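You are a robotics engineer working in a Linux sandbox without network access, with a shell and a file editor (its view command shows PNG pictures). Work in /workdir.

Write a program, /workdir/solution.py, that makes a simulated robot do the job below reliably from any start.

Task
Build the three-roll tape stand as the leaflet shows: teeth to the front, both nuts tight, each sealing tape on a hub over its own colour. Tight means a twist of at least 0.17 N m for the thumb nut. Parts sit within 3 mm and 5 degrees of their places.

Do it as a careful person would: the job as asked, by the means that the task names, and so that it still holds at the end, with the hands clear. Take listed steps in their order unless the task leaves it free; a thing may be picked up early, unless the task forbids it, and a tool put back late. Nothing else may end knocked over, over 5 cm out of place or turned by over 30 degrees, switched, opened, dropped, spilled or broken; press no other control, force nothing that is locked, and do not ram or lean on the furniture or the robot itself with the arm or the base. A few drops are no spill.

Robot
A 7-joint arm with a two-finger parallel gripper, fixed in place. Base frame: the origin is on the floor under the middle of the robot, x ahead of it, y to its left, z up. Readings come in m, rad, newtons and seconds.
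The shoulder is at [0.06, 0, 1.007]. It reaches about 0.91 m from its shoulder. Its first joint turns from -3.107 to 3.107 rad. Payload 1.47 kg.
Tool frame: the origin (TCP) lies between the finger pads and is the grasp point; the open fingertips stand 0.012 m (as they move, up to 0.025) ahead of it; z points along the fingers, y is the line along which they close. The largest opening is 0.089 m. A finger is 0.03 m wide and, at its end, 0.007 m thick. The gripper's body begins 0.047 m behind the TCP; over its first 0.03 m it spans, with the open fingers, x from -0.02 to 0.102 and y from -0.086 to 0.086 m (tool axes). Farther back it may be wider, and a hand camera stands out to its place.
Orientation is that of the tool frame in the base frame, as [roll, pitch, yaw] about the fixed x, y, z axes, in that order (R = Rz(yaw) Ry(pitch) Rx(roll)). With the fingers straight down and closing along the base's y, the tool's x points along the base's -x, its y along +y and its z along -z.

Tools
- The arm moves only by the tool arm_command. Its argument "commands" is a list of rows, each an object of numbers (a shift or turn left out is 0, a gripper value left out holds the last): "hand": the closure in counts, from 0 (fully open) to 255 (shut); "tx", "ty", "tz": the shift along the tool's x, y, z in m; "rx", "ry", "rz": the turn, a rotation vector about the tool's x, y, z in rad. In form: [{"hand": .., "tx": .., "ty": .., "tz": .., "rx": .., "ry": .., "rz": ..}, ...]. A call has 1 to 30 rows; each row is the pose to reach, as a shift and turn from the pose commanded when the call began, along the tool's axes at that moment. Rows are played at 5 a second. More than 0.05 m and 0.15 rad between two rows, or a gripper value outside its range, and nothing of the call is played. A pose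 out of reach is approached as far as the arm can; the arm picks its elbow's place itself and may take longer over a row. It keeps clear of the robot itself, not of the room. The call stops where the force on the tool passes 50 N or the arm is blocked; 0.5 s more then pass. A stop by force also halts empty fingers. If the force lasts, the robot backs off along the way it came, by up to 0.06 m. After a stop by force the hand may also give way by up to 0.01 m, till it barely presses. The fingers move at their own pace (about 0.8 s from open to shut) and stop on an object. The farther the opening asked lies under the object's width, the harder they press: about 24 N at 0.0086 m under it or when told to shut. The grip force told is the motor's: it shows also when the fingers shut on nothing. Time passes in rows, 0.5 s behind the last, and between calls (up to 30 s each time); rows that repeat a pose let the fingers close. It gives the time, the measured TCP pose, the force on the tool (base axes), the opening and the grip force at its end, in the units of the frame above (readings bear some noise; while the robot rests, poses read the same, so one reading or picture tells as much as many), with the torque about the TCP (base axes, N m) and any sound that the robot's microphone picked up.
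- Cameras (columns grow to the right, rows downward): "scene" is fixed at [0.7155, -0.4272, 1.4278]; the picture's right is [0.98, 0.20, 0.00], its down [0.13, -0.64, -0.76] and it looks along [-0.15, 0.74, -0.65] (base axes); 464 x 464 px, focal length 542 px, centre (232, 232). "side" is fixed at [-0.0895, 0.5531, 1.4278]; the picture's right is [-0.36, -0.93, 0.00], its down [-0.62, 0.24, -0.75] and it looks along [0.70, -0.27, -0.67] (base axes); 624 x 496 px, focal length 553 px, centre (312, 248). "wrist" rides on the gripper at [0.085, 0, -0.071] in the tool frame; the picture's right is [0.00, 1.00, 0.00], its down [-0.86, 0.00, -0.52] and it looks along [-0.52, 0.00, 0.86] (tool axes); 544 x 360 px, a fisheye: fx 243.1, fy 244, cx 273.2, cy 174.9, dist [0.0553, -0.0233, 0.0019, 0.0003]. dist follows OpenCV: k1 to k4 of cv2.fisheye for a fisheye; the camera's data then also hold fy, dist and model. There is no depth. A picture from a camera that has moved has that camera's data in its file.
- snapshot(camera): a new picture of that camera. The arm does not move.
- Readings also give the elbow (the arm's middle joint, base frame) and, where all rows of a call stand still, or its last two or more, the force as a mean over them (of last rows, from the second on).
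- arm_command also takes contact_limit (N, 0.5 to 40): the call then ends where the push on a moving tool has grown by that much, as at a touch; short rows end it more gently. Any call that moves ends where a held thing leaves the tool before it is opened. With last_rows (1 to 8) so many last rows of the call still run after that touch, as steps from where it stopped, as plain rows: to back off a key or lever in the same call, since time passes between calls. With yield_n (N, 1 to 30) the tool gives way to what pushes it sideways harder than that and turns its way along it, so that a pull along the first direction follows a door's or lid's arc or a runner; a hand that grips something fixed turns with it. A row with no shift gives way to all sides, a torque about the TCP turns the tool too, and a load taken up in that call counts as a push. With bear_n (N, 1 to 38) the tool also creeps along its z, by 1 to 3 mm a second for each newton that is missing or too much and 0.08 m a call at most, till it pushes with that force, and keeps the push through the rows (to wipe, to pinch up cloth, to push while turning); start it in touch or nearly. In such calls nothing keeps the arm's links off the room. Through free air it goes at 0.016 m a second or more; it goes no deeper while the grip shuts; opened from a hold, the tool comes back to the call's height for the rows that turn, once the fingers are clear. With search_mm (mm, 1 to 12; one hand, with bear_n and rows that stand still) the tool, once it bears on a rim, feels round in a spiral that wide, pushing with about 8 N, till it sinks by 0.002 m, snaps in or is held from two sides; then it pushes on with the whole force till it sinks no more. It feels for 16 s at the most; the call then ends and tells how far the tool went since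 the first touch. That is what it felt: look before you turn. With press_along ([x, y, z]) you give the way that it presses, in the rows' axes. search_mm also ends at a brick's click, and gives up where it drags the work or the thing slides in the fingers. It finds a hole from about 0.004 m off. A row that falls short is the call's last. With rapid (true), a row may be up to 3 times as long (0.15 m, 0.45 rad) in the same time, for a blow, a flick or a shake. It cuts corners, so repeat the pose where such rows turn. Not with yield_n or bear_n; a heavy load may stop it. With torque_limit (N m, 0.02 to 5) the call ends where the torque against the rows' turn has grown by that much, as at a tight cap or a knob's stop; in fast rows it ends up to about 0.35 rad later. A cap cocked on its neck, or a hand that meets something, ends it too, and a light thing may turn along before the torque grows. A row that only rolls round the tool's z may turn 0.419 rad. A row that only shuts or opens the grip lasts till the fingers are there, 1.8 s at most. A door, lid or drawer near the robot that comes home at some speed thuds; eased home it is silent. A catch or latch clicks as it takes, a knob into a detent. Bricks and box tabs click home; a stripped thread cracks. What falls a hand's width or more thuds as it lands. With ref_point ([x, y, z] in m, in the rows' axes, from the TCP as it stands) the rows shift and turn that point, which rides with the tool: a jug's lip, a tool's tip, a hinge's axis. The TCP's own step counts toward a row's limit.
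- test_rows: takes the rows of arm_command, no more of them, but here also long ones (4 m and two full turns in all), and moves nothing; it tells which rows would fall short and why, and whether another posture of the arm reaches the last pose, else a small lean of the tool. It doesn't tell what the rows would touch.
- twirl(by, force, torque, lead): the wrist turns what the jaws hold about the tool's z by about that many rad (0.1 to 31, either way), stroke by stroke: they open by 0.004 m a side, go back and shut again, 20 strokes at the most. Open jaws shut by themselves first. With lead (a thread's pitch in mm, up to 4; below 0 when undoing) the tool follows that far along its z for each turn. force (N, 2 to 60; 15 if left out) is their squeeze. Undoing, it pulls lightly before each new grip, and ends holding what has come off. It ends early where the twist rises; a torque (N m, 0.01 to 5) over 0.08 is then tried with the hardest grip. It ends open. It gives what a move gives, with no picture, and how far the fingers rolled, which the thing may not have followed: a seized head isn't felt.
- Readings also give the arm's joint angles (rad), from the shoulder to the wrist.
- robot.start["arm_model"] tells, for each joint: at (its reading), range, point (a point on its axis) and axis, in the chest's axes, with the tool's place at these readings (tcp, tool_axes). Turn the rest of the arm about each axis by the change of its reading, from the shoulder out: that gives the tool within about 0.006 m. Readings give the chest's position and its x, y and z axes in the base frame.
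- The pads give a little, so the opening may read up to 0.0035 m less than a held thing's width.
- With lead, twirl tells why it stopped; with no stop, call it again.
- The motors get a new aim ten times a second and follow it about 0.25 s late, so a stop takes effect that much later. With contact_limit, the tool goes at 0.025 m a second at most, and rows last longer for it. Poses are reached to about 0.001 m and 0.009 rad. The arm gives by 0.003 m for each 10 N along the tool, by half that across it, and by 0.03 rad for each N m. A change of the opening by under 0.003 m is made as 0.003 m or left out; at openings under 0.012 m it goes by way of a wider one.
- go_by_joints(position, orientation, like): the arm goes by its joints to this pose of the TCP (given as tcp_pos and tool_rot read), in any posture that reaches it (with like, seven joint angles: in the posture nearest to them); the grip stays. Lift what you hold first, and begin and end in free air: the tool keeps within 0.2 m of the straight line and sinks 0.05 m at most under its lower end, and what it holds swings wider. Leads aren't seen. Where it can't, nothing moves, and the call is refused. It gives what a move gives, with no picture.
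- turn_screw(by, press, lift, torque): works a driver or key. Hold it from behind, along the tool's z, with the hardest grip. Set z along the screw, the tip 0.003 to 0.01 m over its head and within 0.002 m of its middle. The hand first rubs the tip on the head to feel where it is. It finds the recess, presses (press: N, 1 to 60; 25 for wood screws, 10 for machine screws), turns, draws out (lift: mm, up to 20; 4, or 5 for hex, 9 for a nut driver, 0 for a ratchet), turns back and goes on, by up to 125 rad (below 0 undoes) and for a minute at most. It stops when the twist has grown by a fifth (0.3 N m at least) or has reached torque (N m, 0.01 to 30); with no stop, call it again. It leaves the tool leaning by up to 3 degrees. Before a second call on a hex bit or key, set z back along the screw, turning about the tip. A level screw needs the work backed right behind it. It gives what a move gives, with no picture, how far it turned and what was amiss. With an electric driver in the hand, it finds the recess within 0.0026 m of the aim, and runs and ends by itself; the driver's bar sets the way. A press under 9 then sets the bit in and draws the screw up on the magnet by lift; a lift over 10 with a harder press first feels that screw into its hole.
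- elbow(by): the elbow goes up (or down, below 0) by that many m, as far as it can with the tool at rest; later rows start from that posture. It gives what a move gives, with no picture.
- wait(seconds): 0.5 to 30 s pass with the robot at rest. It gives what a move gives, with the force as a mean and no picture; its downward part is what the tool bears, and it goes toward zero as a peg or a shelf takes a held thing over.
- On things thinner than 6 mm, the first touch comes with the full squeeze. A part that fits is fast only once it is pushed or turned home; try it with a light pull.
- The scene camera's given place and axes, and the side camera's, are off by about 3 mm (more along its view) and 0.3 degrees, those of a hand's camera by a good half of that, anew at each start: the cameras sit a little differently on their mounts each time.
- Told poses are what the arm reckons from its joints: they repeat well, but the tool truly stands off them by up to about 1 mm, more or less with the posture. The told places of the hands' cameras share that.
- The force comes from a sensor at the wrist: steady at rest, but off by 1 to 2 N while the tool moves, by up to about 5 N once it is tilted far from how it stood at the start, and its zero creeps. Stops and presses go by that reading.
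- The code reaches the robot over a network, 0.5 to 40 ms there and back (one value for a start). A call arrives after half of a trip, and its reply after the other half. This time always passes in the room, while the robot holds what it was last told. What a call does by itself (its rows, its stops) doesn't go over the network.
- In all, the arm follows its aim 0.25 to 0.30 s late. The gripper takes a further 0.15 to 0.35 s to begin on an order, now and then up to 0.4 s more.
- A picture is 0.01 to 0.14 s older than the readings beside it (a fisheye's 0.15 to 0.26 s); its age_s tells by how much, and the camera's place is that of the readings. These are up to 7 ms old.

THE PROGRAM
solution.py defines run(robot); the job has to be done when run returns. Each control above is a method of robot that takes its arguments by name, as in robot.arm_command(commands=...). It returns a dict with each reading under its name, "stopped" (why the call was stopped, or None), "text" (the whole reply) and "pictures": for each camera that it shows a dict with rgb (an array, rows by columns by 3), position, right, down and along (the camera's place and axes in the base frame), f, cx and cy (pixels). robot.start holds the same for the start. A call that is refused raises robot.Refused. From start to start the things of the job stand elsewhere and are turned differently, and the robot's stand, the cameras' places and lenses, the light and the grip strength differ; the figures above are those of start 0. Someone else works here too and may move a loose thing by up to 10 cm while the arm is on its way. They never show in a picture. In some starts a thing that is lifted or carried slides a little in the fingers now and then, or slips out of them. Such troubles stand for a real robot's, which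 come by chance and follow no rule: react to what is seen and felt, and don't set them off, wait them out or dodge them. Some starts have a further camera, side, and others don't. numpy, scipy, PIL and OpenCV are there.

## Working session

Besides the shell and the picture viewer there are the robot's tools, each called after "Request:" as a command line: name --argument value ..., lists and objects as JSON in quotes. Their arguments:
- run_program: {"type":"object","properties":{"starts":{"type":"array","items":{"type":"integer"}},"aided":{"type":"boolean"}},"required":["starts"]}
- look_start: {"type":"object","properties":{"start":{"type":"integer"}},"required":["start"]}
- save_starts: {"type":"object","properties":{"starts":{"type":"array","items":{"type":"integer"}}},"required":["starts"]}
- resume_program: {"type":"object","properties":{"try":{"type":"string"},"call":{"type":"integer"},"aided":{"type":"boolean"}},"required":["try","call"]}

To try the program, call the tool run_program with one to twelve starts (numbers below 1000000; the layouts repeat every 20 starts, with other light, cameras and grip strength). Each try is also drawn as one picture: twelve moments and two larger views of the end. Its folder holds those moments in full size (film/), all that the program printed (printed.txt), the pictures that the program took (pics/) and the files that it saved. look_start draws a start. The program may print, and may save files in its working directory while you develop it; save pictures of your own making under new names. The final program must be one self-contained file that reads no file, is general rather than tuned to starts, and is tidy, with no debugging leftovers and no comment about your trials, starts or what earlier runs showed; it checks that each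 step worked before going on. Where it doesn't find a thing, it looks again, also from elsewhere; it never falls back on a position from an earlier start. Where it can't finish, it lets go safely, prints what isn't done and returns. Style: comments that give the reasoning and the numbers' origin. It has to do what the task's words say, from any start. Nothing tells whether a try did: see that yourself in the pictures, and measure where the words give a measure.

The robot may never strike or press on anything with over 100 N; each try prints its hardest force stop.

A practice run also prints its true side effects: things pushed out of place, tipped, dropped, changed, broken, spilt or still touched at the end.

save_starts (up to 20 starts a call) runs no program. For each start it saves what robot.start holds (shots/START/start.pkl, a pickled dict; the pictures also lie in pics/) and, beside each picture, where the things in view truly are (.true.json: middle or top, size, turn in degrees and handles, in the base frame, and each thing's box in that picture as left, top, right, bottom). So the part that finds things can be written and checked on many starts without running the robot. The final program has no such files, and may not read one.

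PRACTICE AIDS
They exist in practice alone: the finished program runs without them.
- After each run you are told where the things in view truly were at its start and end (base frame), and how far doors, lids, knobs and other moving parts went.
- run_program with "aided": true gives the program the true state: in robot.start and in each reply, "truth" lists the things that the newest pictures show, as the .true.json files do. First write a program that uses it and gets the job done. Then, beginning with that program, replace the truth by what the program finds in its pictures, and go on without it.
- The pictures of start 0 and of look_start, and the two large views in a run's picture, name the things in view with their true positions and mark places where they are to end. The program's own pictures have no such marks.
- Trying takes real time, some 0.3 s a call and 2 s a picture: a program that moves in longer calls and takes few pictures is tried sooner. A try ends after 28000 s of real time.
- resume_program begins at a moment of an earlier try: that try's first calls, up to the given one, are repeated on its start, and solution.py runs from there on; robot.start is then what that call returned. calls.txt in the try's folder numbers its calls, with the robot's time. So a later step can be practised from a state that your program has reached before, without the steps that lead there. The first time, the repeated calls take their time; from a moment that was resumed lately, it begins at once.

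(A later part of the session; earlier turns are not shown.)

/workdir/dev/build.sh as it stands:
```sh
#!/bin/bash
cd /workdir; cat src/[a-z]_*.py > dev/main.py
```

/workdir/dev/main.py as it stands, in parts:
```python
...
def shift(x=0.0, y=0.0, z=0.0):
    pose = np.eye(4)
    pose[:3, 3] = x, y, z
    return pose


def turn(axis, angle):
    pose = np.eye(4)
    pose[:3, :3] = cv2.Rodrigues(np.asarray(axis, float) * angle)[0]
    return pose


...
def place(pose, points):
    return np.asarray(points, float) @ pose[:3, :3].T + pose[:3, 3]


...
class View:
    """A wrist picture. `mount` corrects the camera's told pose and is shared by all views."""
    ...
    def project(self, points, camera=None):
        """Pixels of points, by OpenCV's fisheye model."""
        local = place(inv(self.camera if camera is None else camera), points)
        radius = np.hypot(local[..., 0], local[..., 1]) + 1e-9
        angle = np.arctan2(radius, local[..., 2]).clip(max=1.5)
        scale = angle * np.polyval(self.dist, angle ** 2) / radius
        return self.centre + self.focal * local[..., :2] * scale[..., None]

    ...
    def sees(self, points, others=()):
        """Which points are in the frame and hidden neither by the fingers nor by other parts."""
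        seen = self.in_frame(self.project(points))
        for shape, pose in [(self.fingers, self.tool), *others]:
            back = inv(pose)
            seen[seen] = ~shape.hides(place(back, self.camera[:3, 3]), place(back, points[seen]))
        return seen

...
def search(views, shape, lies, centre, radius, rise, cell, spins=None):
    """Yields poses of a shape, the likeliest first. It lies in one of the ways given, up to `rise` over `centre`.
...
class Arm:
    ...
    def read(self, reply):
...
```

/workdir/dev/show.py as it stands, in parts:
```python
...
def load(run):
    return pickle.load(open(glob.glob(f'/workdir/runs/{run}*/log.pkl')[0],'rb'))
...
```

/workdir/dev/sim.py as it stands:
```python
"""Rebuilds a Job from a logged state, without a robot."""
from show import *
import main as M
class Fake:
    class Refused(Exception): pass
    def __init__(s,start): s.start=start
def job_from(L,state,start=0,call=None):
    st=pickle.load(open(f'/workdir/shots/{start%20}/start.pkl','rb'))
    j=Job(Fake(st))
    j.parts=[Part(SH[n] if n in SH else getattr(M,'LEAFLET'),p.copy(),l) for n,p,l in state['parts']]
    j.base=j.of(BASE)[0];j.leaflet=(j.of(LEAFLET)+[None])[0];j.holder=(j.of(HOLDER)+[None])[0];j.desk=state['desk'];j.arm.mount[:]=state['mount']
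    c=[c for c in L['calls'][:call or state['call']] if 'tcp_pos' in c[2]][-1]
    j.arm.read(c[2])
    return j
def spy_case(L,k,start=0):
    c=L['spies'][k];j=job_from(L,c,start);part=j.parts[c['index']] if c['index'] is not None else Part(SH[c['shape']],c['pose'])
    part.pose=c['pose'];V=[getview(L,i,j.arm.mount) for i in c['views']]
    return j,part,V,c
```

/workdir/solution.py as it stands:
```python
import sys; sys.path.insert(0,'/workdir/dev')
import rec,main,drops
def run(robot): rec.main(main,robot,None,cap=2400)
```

```bash
cd /workdir/dev && export OMP_NUM_THREADS=1 && python t60.py 047; for d in ../runs/047*; do echo $d; grep -c "ADVANCE" $d/log.txt; grep "centred\|Trying\|GONE\|WEAK" $d/log.txt | cut -c1-190; done; sed -n '/centring a roll/,$p' ../runs/047_start262/log.txt | cut -c1-170 | head -30
```

```text
047_start229 BAR tape [-1.7 -1.1 -2. ] [90, 90, 90] hub [-0.8  0.2 -1.1] plates [-0.6 -1.3 -0.4 -0.8] [0, 0, 0, 0]
047_start244 BAR tape [-0.5 -1.4 -1.3] [90, 90, 89] hub [ 0.4 -0.4 -1.3] plates [ 0.1 -0.2 -0.1 -0.1] [0, 0, 0, 0]
047_start262 BAR tape [-0.6 -1.5 -1.5] [90, 90, 90] hub [ 0.9  0.7 -0.1] plates [-0.1  0.4  1.   0.2] [0, 0, 0, 0]
047_start267 BAR tape [-0.3  0.9  0.7] [90, 90, 90] hub [-0.3  0.9  0.7] plates [-0.7 -0.3  0.9  0. ] [0, 0, 0, 0]
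047_start273 BAR tape [-1.7 -0.9 -0.6] [90, 90, 90] hub [-0.7  0.3 -0.6] plates [ 0.  -0.2  0.2 -0.4] [0, 0, 0, 0]
047_start276 BAR tape [1.2 1.1 1.1] [90, 90, 90] hub [1.2 1.1 0.3] plates [0.5 0.4 0.4 0.3] [0, 0, 0, 0]
../runs/047_start229
21
[661 v104 848s]   centred True [(24.3, [0.8, -0.2, 0.0])]
[672 v106 854s]   centred True [(24.0, [0.8, 0.0, -0.1])]
[683 v108 860s]   centred True [(24.0, [0.9, 0.2, -0.2])]
../runs/047_start244
23
Trying again: the arm was stopped: stopped in row 17: the held thing left the tool; the commanded pose is now the measured one
[679 v108 844s]   centred True [(24.0, [-0.2, 0.9, 0.0])]
[690 v110 850s]   centred True [(24.0, [0.4, 1.1, -0.2])]
[702 v112 858s]   centred True [(24.0, [0.2, 1.2, -0.2])]
../runs/047_start262
25
[721 v112 833s]   centred True [(24.2, [-0.2, -0.3, 0.5])]
[732 v114 839s]   centred True [(24.2, [0.1, 0.0, 0.8])]
[743 v116 845s]   centred True [(24.2, [0.0, -0.4, 0.3])]
../runs/047_start267
21
[674 v108 821s]   centred True [(24.0, [-1.5, -0.2, 0.7])]
[685 v110 829s]   centred True [(24.0, [-1.5, 0.1, 0.6])]
[696 v112 837s]   centred True [(24.0, [-1.8, -0.2, 0.8])]
../runs/047_start273
29
Trying again: the arm was stopped: stopped in row 3: the held thing left the tool; the commanded pose is now the measured one
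[352 v59 372s]   refit thumb nut [0. 0. 0. 0. 0. 0.] 0.06 WEAK err [ 2. 25. -1.] tilt 0
Trying again: the thumb nut is not where it was
[368 v62 388s]   GONE thumb nut 3 0.02/0.07 [ 2 -4  4 -4 12  0] err [ 2. 25. -1.] tilt 0
Trying again: the arm was stopped on its way: the held thing left the tool; the commanded pose is now the measured one
[642 v102 829s]   GONE sealing tape 3 0.07/0.09 [-2  0  4 26 49  0] err [ 98. -18.  77.] tilt 90
[775 v125 949s]   centred True [(24.0, [0.7, 0.4, 0.2])]
[786 v127 955s]   centred True [(24.0, [0.8, 0.7, 0.3])]
[797 v129 962s]   centred True [(24.0, [0.7, 0.7, 0.6])]
../runs/047_start276
21
[660 v106 859s]   centred True [(24.0, [0.2, -0.2, 0.0])]
[671 v108 865s]   centred True [(24.0, [0.4, -0.2, -0.2])]
[682 v110 871s]   centred True [(24.0, [0.5, -0.2, -0.1])]
[708 v110 825s] ADVANCE ['centring a roll'] []
[709 v110 826s] choose tape on its hub ('cost 1.5 w24 lean 0/0 room 6.5', [544.0, 429.0, 789.0], [-1.0, 0.0, 0.0])
[715 v111 829s]   refit base [-0.2  0.3 -0.2  0.   0.   2.3] 0.63 
[716 v111 830s]   feel left 0.4 calls 1 [-0.1 -0.2  0.3]
[721 v112 833s]   refit base [-0.3 -0.1 -0.6  0.   0.  -4.3] 0.51 
[721 v112 833s]   stays tape on its hub 1 0.68/0.64 [-1  0 -1 19  3  0] err [-1.  1. -1.] tilt 90
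[721 v112 833s]   centred True [(24.2, [-0.2, -0.3, 0.5])]
[721 v112 833s] ADVANCE ['centring a roll'] []
[722 v112 834s] choose tape on its hub ('cost 1.5 w24 lean 0/0 room 6.5', [571.0, 398.0, 788.0], [-1.0, 0.0, 0.0])
[726 v113 836s]   refit base [-0.3 -0.2  0.5  0.   0.   1. ] 0.64 
[727 v113 836s]   feel left 0.9 calls 1 [0.2 0.  0.5]
[732 v114 839s]   refit base [ 0.5  0.3 -0.3  0.   0.  -1. ] 0.51 
[732 v114 839s]   stays tape on its hub 1 0.69/0.71 [ 1  0 -1  3 11  0] err [-1. -0. -1.] tilt 90
[732 v114 839s]   centred True [(24.2, [0.1, 0.0, 0.8])]
[732 v114 839s] ADVANCE ['centring a roll'] []
[733 v114 841s] choose tape on its hub ('cost 1.5 w24 lean 0/0 room 6.5', [598.0, 365.0, 788.0], [-1.0, 0.0, 0.0])
[737 v115 842s]   refit base [-0.5 -0.2  0.2  0.   0.   1.2] 0.60 
[738 v115 843s]   feel left 0.4 calls 1 [-0.3 -0.2  0.5]
[743 v116 845s]   refit base [ 0.2  0.2 -0.1  0.   0.   2.6] 0.45 
[743 v116 845s]   stays tape on its hub 1 0.59/0.65 [-1  0 -2  6 21  0] err [-0.  1. -1.] tilt 90
[743 v116 845s]   centred True [(24.2, [0.0, -0.4, 0.3])]
[743 v116 845s] ADVANCE [] []
[756 v119 853s]   refit base [-0.2 -0.3  0.1  0.   0.  -2.9] 0.61 
[756 v119 853s]   stays guide rod 3 0.44/0.45 [ 0  1  1 -3  5  0] err [-0.  1. -1.] tilt 9
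[756 v119 853s]   stays tape on its hub 3 0.54/0.48 [  0   1   1  31 -72   0] err [-1.  0. -0.] tilt 90
[756 v119 853s]   stays tape on its hub 3 0.46/0.62 [  0   0   1  24 -40   0] err [-1.  1. -0.] tilt 90
[756 v119 854s]   stays tape on its hub 3 0.60/0.60 [ 0  1 -1  1  8  0] err [-1. -0. -0.] tilt 90
[756 v119 854s]   stays thumb nut 3 0.67/0.71 [ 0  0  1 -8 37  0] err [-1.  1. -1.] tilt 0
[756 v119 854s]   stays thumb nut 3 0.65/0.70 [  0   0   1   6 -44   0] err [-1.  1. -1.] tilt 0
[756 v119 854s] ADVANCE [] []
```

```bash
cd /workdir && grep -h "stays tape on its hub 3\|GONE tape on its hub 3" runs/03[0-2]*/log.txt runs/04[4-7]*/log.txt | grep "tilt \(89\|90\|91\)" | python -c "
import sys,re,numpy as np
R=[]
for l in sys.stdin:
    m=re.search(r'(stays|GONE) tape on its hub 3 ([\d.]+)/([\d.]+) \[([^\]]*)\] err \[([^\]]*)\]',l)
    g=np.array(m[4].split(),float);e=np.array(m[5].split(),float)
    if np.linalg.norm(e)<3.5: R.append((m[1]=='GONE',float(m[2]),float(m[3]),np.linalg.norm(g[:3]),np.linalg.norm(g[3:5])))
R=np.array(R);print(len(R),R[:,0].sum());k=R[:,1]<.88*R[:,2];print(np.round(R[k],2))
"; grep -l "GONE tape on its hub" runs/0[34]*/log.txt; grep -h "GONE tape on its hub" runs/0[34]*/log.txt | cut -c1-150; grep -n "ADVANCE" runs/047_start262/log.txt | cut -c1-120
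```

```text
162 2.0
[[  0.     0.47   0.56   1.41  21.1 ]
 [  0.     0.35   0.51   1.41  44.72]
 [  0.     0.4    0.5    0.    52.15]
 [  0.     0.52   0.66   1.    40.02]
 [  0.     0.5    0.57   1.41  40.31]
 [  0.     0.29   0.46   1.    32.02]
 [  0.     0.38   0.48   1.    31.02]
 [  0.     0.47   0.57   2.24  30.53]
 [  0.     0.5    0.59   0.    61.2 ]
 [  0.     0.4    0.48   1.    43.68]
 [  0.     0.34   0.45   1.    61.19]
 [  0.     0.49   0.62   1.41  52.4 ]
 [  1.     0.34   0.42   3.16  83.63]
 [  0.     0.54   0.62   1.    24.74]
 [  0.     0.56   0.64   2.24  27.86]
 [  1.     0.26   0.47   2.24 104.24]
 [  0.     0.55   0.66   1.    36.24]
 [  0.     0.51   0.59   1.    66.  ]
 [  0.     0.44   0.58   1.41  46.62]
 [  0.     0.45   0.54   1.    53.67]
 [  0.     0.46   0.56   1.    52.39]
 [  0.     0.52   0.62   2.24  31.24]
 [  0.     0.51   0.61   1.    43.05]
 [  0.     0.46   0.62   1.    46.65]]
runs/030_start70/log.txt
runs/032_start78/log.txt
runs/032_start82/log.txt
runs/044_start204/log.txt
runs/044_start208/log.txt
runs/044_start216/log.txt
runs/045_start223/log.txt
runs/045_start224/log.txt
runs/045_start229/log.txt
runs/045_start239/log.txt
[2660 v506 2327s]   GONE tape on its hub 1 0.16/0.23 [ -7   1  -1 -36  -8   0] err [3. 1. 6.] tilt 90
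[707 v115 950s]   GONE tape on its hub 1 0.43/0.51 [  2   0  -3   2 -27   0] err [-1.  2. -0.] tilt 90
[738 v116 964s]   GONE tape on its hub 3 0.34/0.42 [ -3  -1   0 -37  75   0] err [-2.  1. -1.] tilt 90
[738 v125 1075s]   GONE tape on its hub 1 0.48/0.60 [  1   1   0 -14  71   0] err [-1. -0.  1.] tilt 95
[1059 v180 1792s]   GONE tape on its hub 1 0.22/0.72 [-4  1  0 13 -5  0] err [-1.  0. -5.] tilt 89
[641 v106 981s]   GONE tape on its hub 1 0.20/0.53 [  2   0   1 -35  31   0] err [-0. -0.  2.] tilt 96
[523 v88 756s]   GONE tape on its hub 1 0.08/0.11 [-4 -2  0 16  8  0] err [-16. -18.   6.] tilt 90
[744 v128 1072s]   GONE tape on its hub 1 0.23/0.49 [ 2  0  2  2 63  0] err [ 2. -1.  2.] tilt 96
[1810 v326 2305s]   GONE tape on its hub 1 0.14/0.34 [ -7   0   0  -6 -38   0] err [ 0. -4.  6.] tilt 90
[349 v58 521s]   GONE tape on its hub 1 0.19/0.27 [ -4   0   0  24 -50   0] err [ 5. -2.  7.] tilt 90
[504 v85 692s]   GONE tape on its hub 3 0.26/0.47 [  -2    0    1    7 -104    0] err [-2. -2.  0.] tilt 90
[288 v49 480s]   GONE tape on its hub 1 0.11/0.21 [ -3   1  -3 -21 -19   0] err [-1.  2.  7.] tilt 90
[429 v72 728s]   GONE tape on its hub 1 0.10/0.22 [ -4  -1   1 -17 -19   0] err [10.  5.  7.] tilt 90
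[875 v147 1219s]   GONE tape on its hub 1 0.23/0.38 [ -5   1  -3 -14  40   1] err [2. 3. 7.] tilt 90
[1027 v170 1398s]   GONE tape on its hub 1 0.15/0.29 [-7  0  0  5 56  0] err [-5.  1.  8.] tilt 90
32:[84 v14 181s] ADVANCE ['fitting a cheek plate'] []
36:[96 v15 193s] ADVANCE ['fitting a cheek plate'] ['base']
40:[112 v18 204s] ADVANCE ['fitting a cheek plate'] []
44:[124 v19 213s] ADVANCE ['fitting a cheek plate'] ['base']
48:[140 v22 223s] ADVANCE ['fitting a cheek plate'] []
63:[172 v28 244s] ADVANCE ['fitting a cheek plate'] []
79:[209 v34 268s] ADVANCE ['fitting a cheek plate'] []
95:[248 v40 295s] ADVANCE ['fitting a cheek plate'] []
110:[281 v46 318s] ADVANCE ['fitting a guide rod'] []
125:[319 v52 342s] ADVANCE ['fitting a tear bar'] []
140:[353 v58 360s] ADVANCE ['fitting a thumb nut'] []
155:[388 v64 384s] ADVANCE ['tightening a thumb nut'] []
162:[424 v66 509s] ADVANCE ['fitting a thumb nut'] []
177:[456 v72 531s] ADVANCE ['tightening a thumb nut'] []
184:[491 v74 665s] ADVANCE ['fitting a roll of tape'] []
199:[524 v80 687s] ADVANCE ['fitting a roll of tape'] []
214:[560 v86 714s] ADVANCE ['fitting a roll of tape'] []
229:[595 v92 737s] ADVANCE ['fitting a roll of tape'] []
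244:[628 v98 765s] ADVANCE ['fitting a roll of tape'] []
259:[663 v104 790s] ADVANCE ['fitting a roll of tape'] []
274:[708 v110 825s] ADVANCE ['centring a roll'] []
281:[721 v112 833s] ADVANCE ['centring a roll'] []
288:[732 v114 839s] ADVANCE ['centring a roll'] []
295:[743 v116 845s] ADVANCE [] []
303:[756 v119 854s] ADVANCE [] []
```

```bash
cd /workdir && for f in $(grep -l "GONE tape on its hub 3" runs/0[34]*/log.txt); do echo $f; grep -A22 "GONE tape on its hub 3" $f | cut -c1-170 | head -32; done
```

```text
runs/032_start82/log.txt
[738 v116 964s]   GONE tape on its hub 3 0.34/0.42 [ -3  -1   0 -37  75   0] err [-2.  1. -1.] tilt 90
[738 v116 964s]   stays tape on its hub 3 0.59/0.60 [  0   1   2 -11  11   0] err [-2.  1. -1.] tilt 90
[738 v116 965s]   stays thumb nut 3 0.66/0.69 [ 0  0  1  0 36  0] err [-0. -0. -1.] tilt 0
[738 v116 965s]   stays thumb nut 3 0.69/0.71 [  0   0   1  10 -27   0] err [-0. -0. -1.] tilt 0
[738 v116 965s] ADVANCE ['fitting a roll of tape'] ['tape on its hub']
[754 v119 973s]   refit base [0.3 0.1 0.5 0.  0.  0.5] 0.51 
[754 v119 974s]   stays guide rod 3 0.45/0.45 [-1  0  0 -8  4  0] err [-0.  1. -1.] tilt 9
[754 v119 974s]   stays tape on its hub 3 0.54/0.57 [  0   0   2  -9 -10   0] err [-2.  1. -0.] tilt 90
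[754 v119 974s]   stays sealing tape 3 0.52/0.57 [  0   0   2 -18 -10   0] err [-2.  1. -1.] tilt 90
[754 v119 974s] tape is tape on its hub [547. 424. 788.] [-1.  0.  0.]
[754 v119 974s] ADVANCE [] []
The tape stand is built.
runs/045_start229/log.txt
[504 v85 692s]   GONE tape on its hub 3 0.26/0.47 [  -2    0    1    7 -104    0] err [-2. -2.  0.] tilt 90
[504 v85 692s] ADVANCE ['fitting a roll of tape'] ['tape on its hub']
[520 v88 712s]   best base [541. 394. 730.] up [0.0, 0.0, 1.0] 0.51 err [-0.  0.  5.] tilt 0
[520 v88 712s] spy 9 r 120 base [541. 394. 730.] up [0.0, 0.0, 1.0] 0.51 err [-0.  0.  0.] tilt 0
[520 v88 713s]   stays cheek plate 3 0.59/0.59 [ 0  0  1 -2  6 -3] err [0. 1. 0.] tilt 0
[520 v88 713s]   stays cheek plate 3 0.49/0.49 [-1  0  1 -6 25  4] err [-1.  0.  0.] tilt 0
[520 v88 713s]   stays cheek plate 3 0.60/0.59 [ 0  0  1 -3 -3 -2] err [-1.  1.  0.] tilt 0
[520 v88 713s]   stays cheek plate 3 0.64/0.65 [-1  0  1 -5 11  0] err [-1. -0.  0.] tilt 0
[520 v88 714s]   stays tape on its hub 3 0.52/0.53 [  0   0   1  10 -17   0] err [-0.  1.  1.] tilt 90
[520 v88 714s]   stays tape on its hub 3 0.55/0.56 [  0   0   1 -10  -6   0] err [-1.  1.  1.] tilt 90
[520 v88 714s]   stays sealing tape 3 0.34/0.66 [ -1   0  -1  10 -31   0] err [-2. -2.  0.] tilt 90
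[520 v88 714s] tape is tape on its hub [563. 385. 789.] [-1.  0.  0.]
[520 v88 714s] ADVANCE [] []
The tape stand is built.
```

```bash
cd /workdir && ls; ls dev/v v 2>/dev/null | head -60; ls *.png dev/*.png 2>/dev/null | head -30
```

```text
dev
old
pics
runs
shots
solution.py
src
start0
v
v:
a.png
b.png
c.png
d.png
scenes_a.png
scenes_b.png
```

```bash
cd /workdir/dev && export OMP_NUM_THREADS=1 && cat > t63.py <<'EOF'
from sim import *
import glob,cv2
best=[]
for f in glob.glob('/workdir/runs/047*/log.pkl'):
    L=pickle.load(open(f,'rb'));st=L['states'][-1]
    lp=[p for a,p,l in st['parts'] if a=='leaflet']
    if not lp: continue
    F=lp[0]@M.shift(z=5.5)@M.turn(M.X,np.radians(60))
    u,v=np.meshgrid(np.linspace(-210,210,1260),np.linspace(297,0,891))
    P=M.place(F,np.stack([u,v,0*u],-1))
    for i,d in enumerate(L['views']):
        V=M.View(d['picture'],d['tool'],d['width'],st['mount'])
        s=V.sees(P[::40,::40].reshape(-1,3)).mean()
        px=V.project(P[[0,0,-1,-1],[0,-1,-1,0]]).astype(np.float32)
        best.append((s**3*cv2.contourArea(px),V,P))
best.sort(key=lambda b:-b[0])
_,V,P=best[0];px=V.project(P).astype(np.float32)
im=cv2.remap(V.rgb,px[...,0],px[...,1],cv2.INTER_CUBIC).astype(float);im=(255*(im/np.percentile(im,98)).clip(0,1)).astype(np.uint8)
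cv2.imwrite('/workdir/v/a.png',im[...,::-1]);print(best[0][0])
EOF
python t63.py
```

```text
17596.80563354782
```

View /workdir/v/a.png

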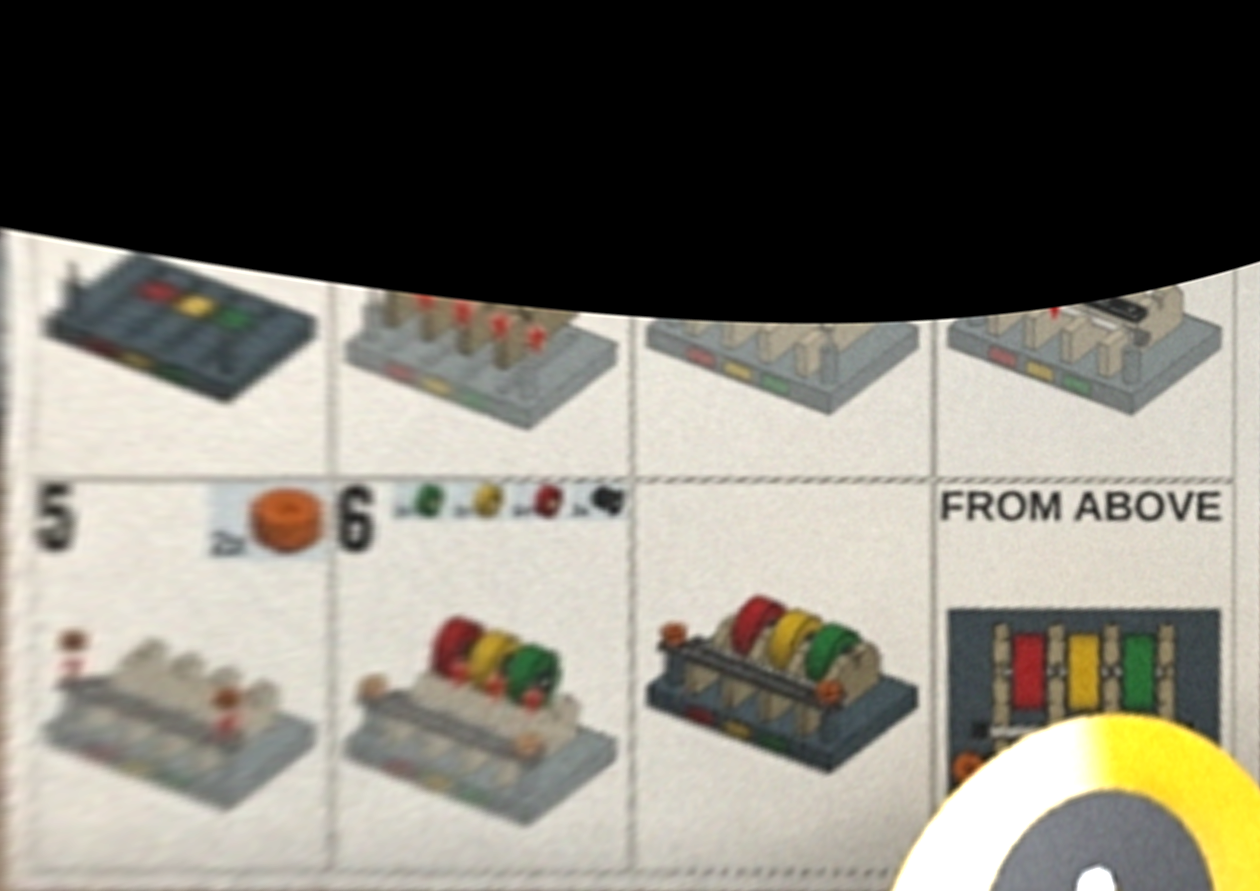

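```bash
cd /workdir && sh dev/build.sh && cp dev/main.py solution.py && cp dev/main.py old/v5.py && python -c "
import ast,sys
s=open('solution.py').read();t=ast.parse(s)
print(len(s.splitlines()),max(map(len,s.splitlines())))
print([ast.unparse(n) for n in ast.walk(t) if isinstance(n,(ast.Import,ast.ImportFrom))])
names=[n.id for n in ast.walk(t) if isinstance(n,ast.Name) and isinstance(n.ctx,ast.Load)]+[n.attr for n in ast.walk(t) if isinstance(n,ast.Attribute)]
print('unused',[n.name for n in ast.walk(t) if isinstance(n,(ast.FunctionDef,ast.ClassDef)) and n.name not in names and not n.name.startswith('__')])
print('unused consts',[n.id for b in t.body if isinstance(b,ast.Assign) for n in ast.walk(b) if isinstance(n,ast.Name) and isinstance(n.ctx,ast.Store) and n.id not in names])
"; grep -n "open(\|truth\|pickle\|print(" solution.py; cat dev/ends.py
```

```text
2022 120
['import functools', 'import itertools', 'from collections import namedtuple', 'import cv2', 'import numpy as np', 'from scipy.spatial import ConvexHull', 'from scipy.spatial.transform import Rotation']
unused ['run']
unused consts []
2003:                print(f"Trying again: {trouble}")
2014:        print(f"Giving up: {trouble}")
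2020:        print(f"The hand could not be cleared: {trouble}")
2022:    print("Not done: " + ", ".join(left) if left else "The tape stand is built.")
"""rows: start | base x y yaw | 4 plates x y yaw | 3 (tape x y yaw, hub x y yaw) | rod | bar | 2 nuts x y"""
import sys,numpy as np
for line in sys.stdin:
    if not line.strip(): continue
    n,*f=line.split('|');f=[np.array(x.split(),float) for x in f]
    bx,by,ba=f[0];c,s=np.cos(np.radians(ba)),np.sin(np.radians(ba))
    loc=lambda x,y:np.array([c*(x-bx)+s*(y-by),-s*(x-bx)+c*(y-by)])
    ang=lambda a,m:abs((a-ba+m/2)%m-m/2)
    e=[];A=[]
    for x,y,a in f[1].reshape(-1,3): p=loc(x,y);e.append(min(np.hypot(p[0]-k,p[1]) for k in(-63,-21,21,63)));A.append(ang(a,360))
    for (x,y,a),k in zip(f[2].reshape(-1,3),(-42,0,42)): p=loc(x,y);e.append(np.hypot(p[0]-k+.75,p[1]-24));A.append(ang(a+90,180))
    for x,y,a in f[3].reshape(-1,3): p=loc(x,y);e.append(min(np.hypot(p[0]-k+.75,p[1]-24) for k in(-42,0,42)));A.append(ang(a+90,180))
    x,y,a=f[4];p=loc(x,y);e.append(np.hypot(p[0],p[1]+22));A.append(ang(a,180))
    x,y,a=f[5];p=loc(x,y);e.append(np.hypot(p[0],p[1]+50));A.append(ang(a,360))
    for x,y in f[6].reshape(-1,2): p=loc(x,y);e.append(np.hypot(abs(p[0])-88,p[1]+50))
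    print(n,'worst mm %.1f deg %.0f'%(max(e),max(A)),np.round(e,1))
```

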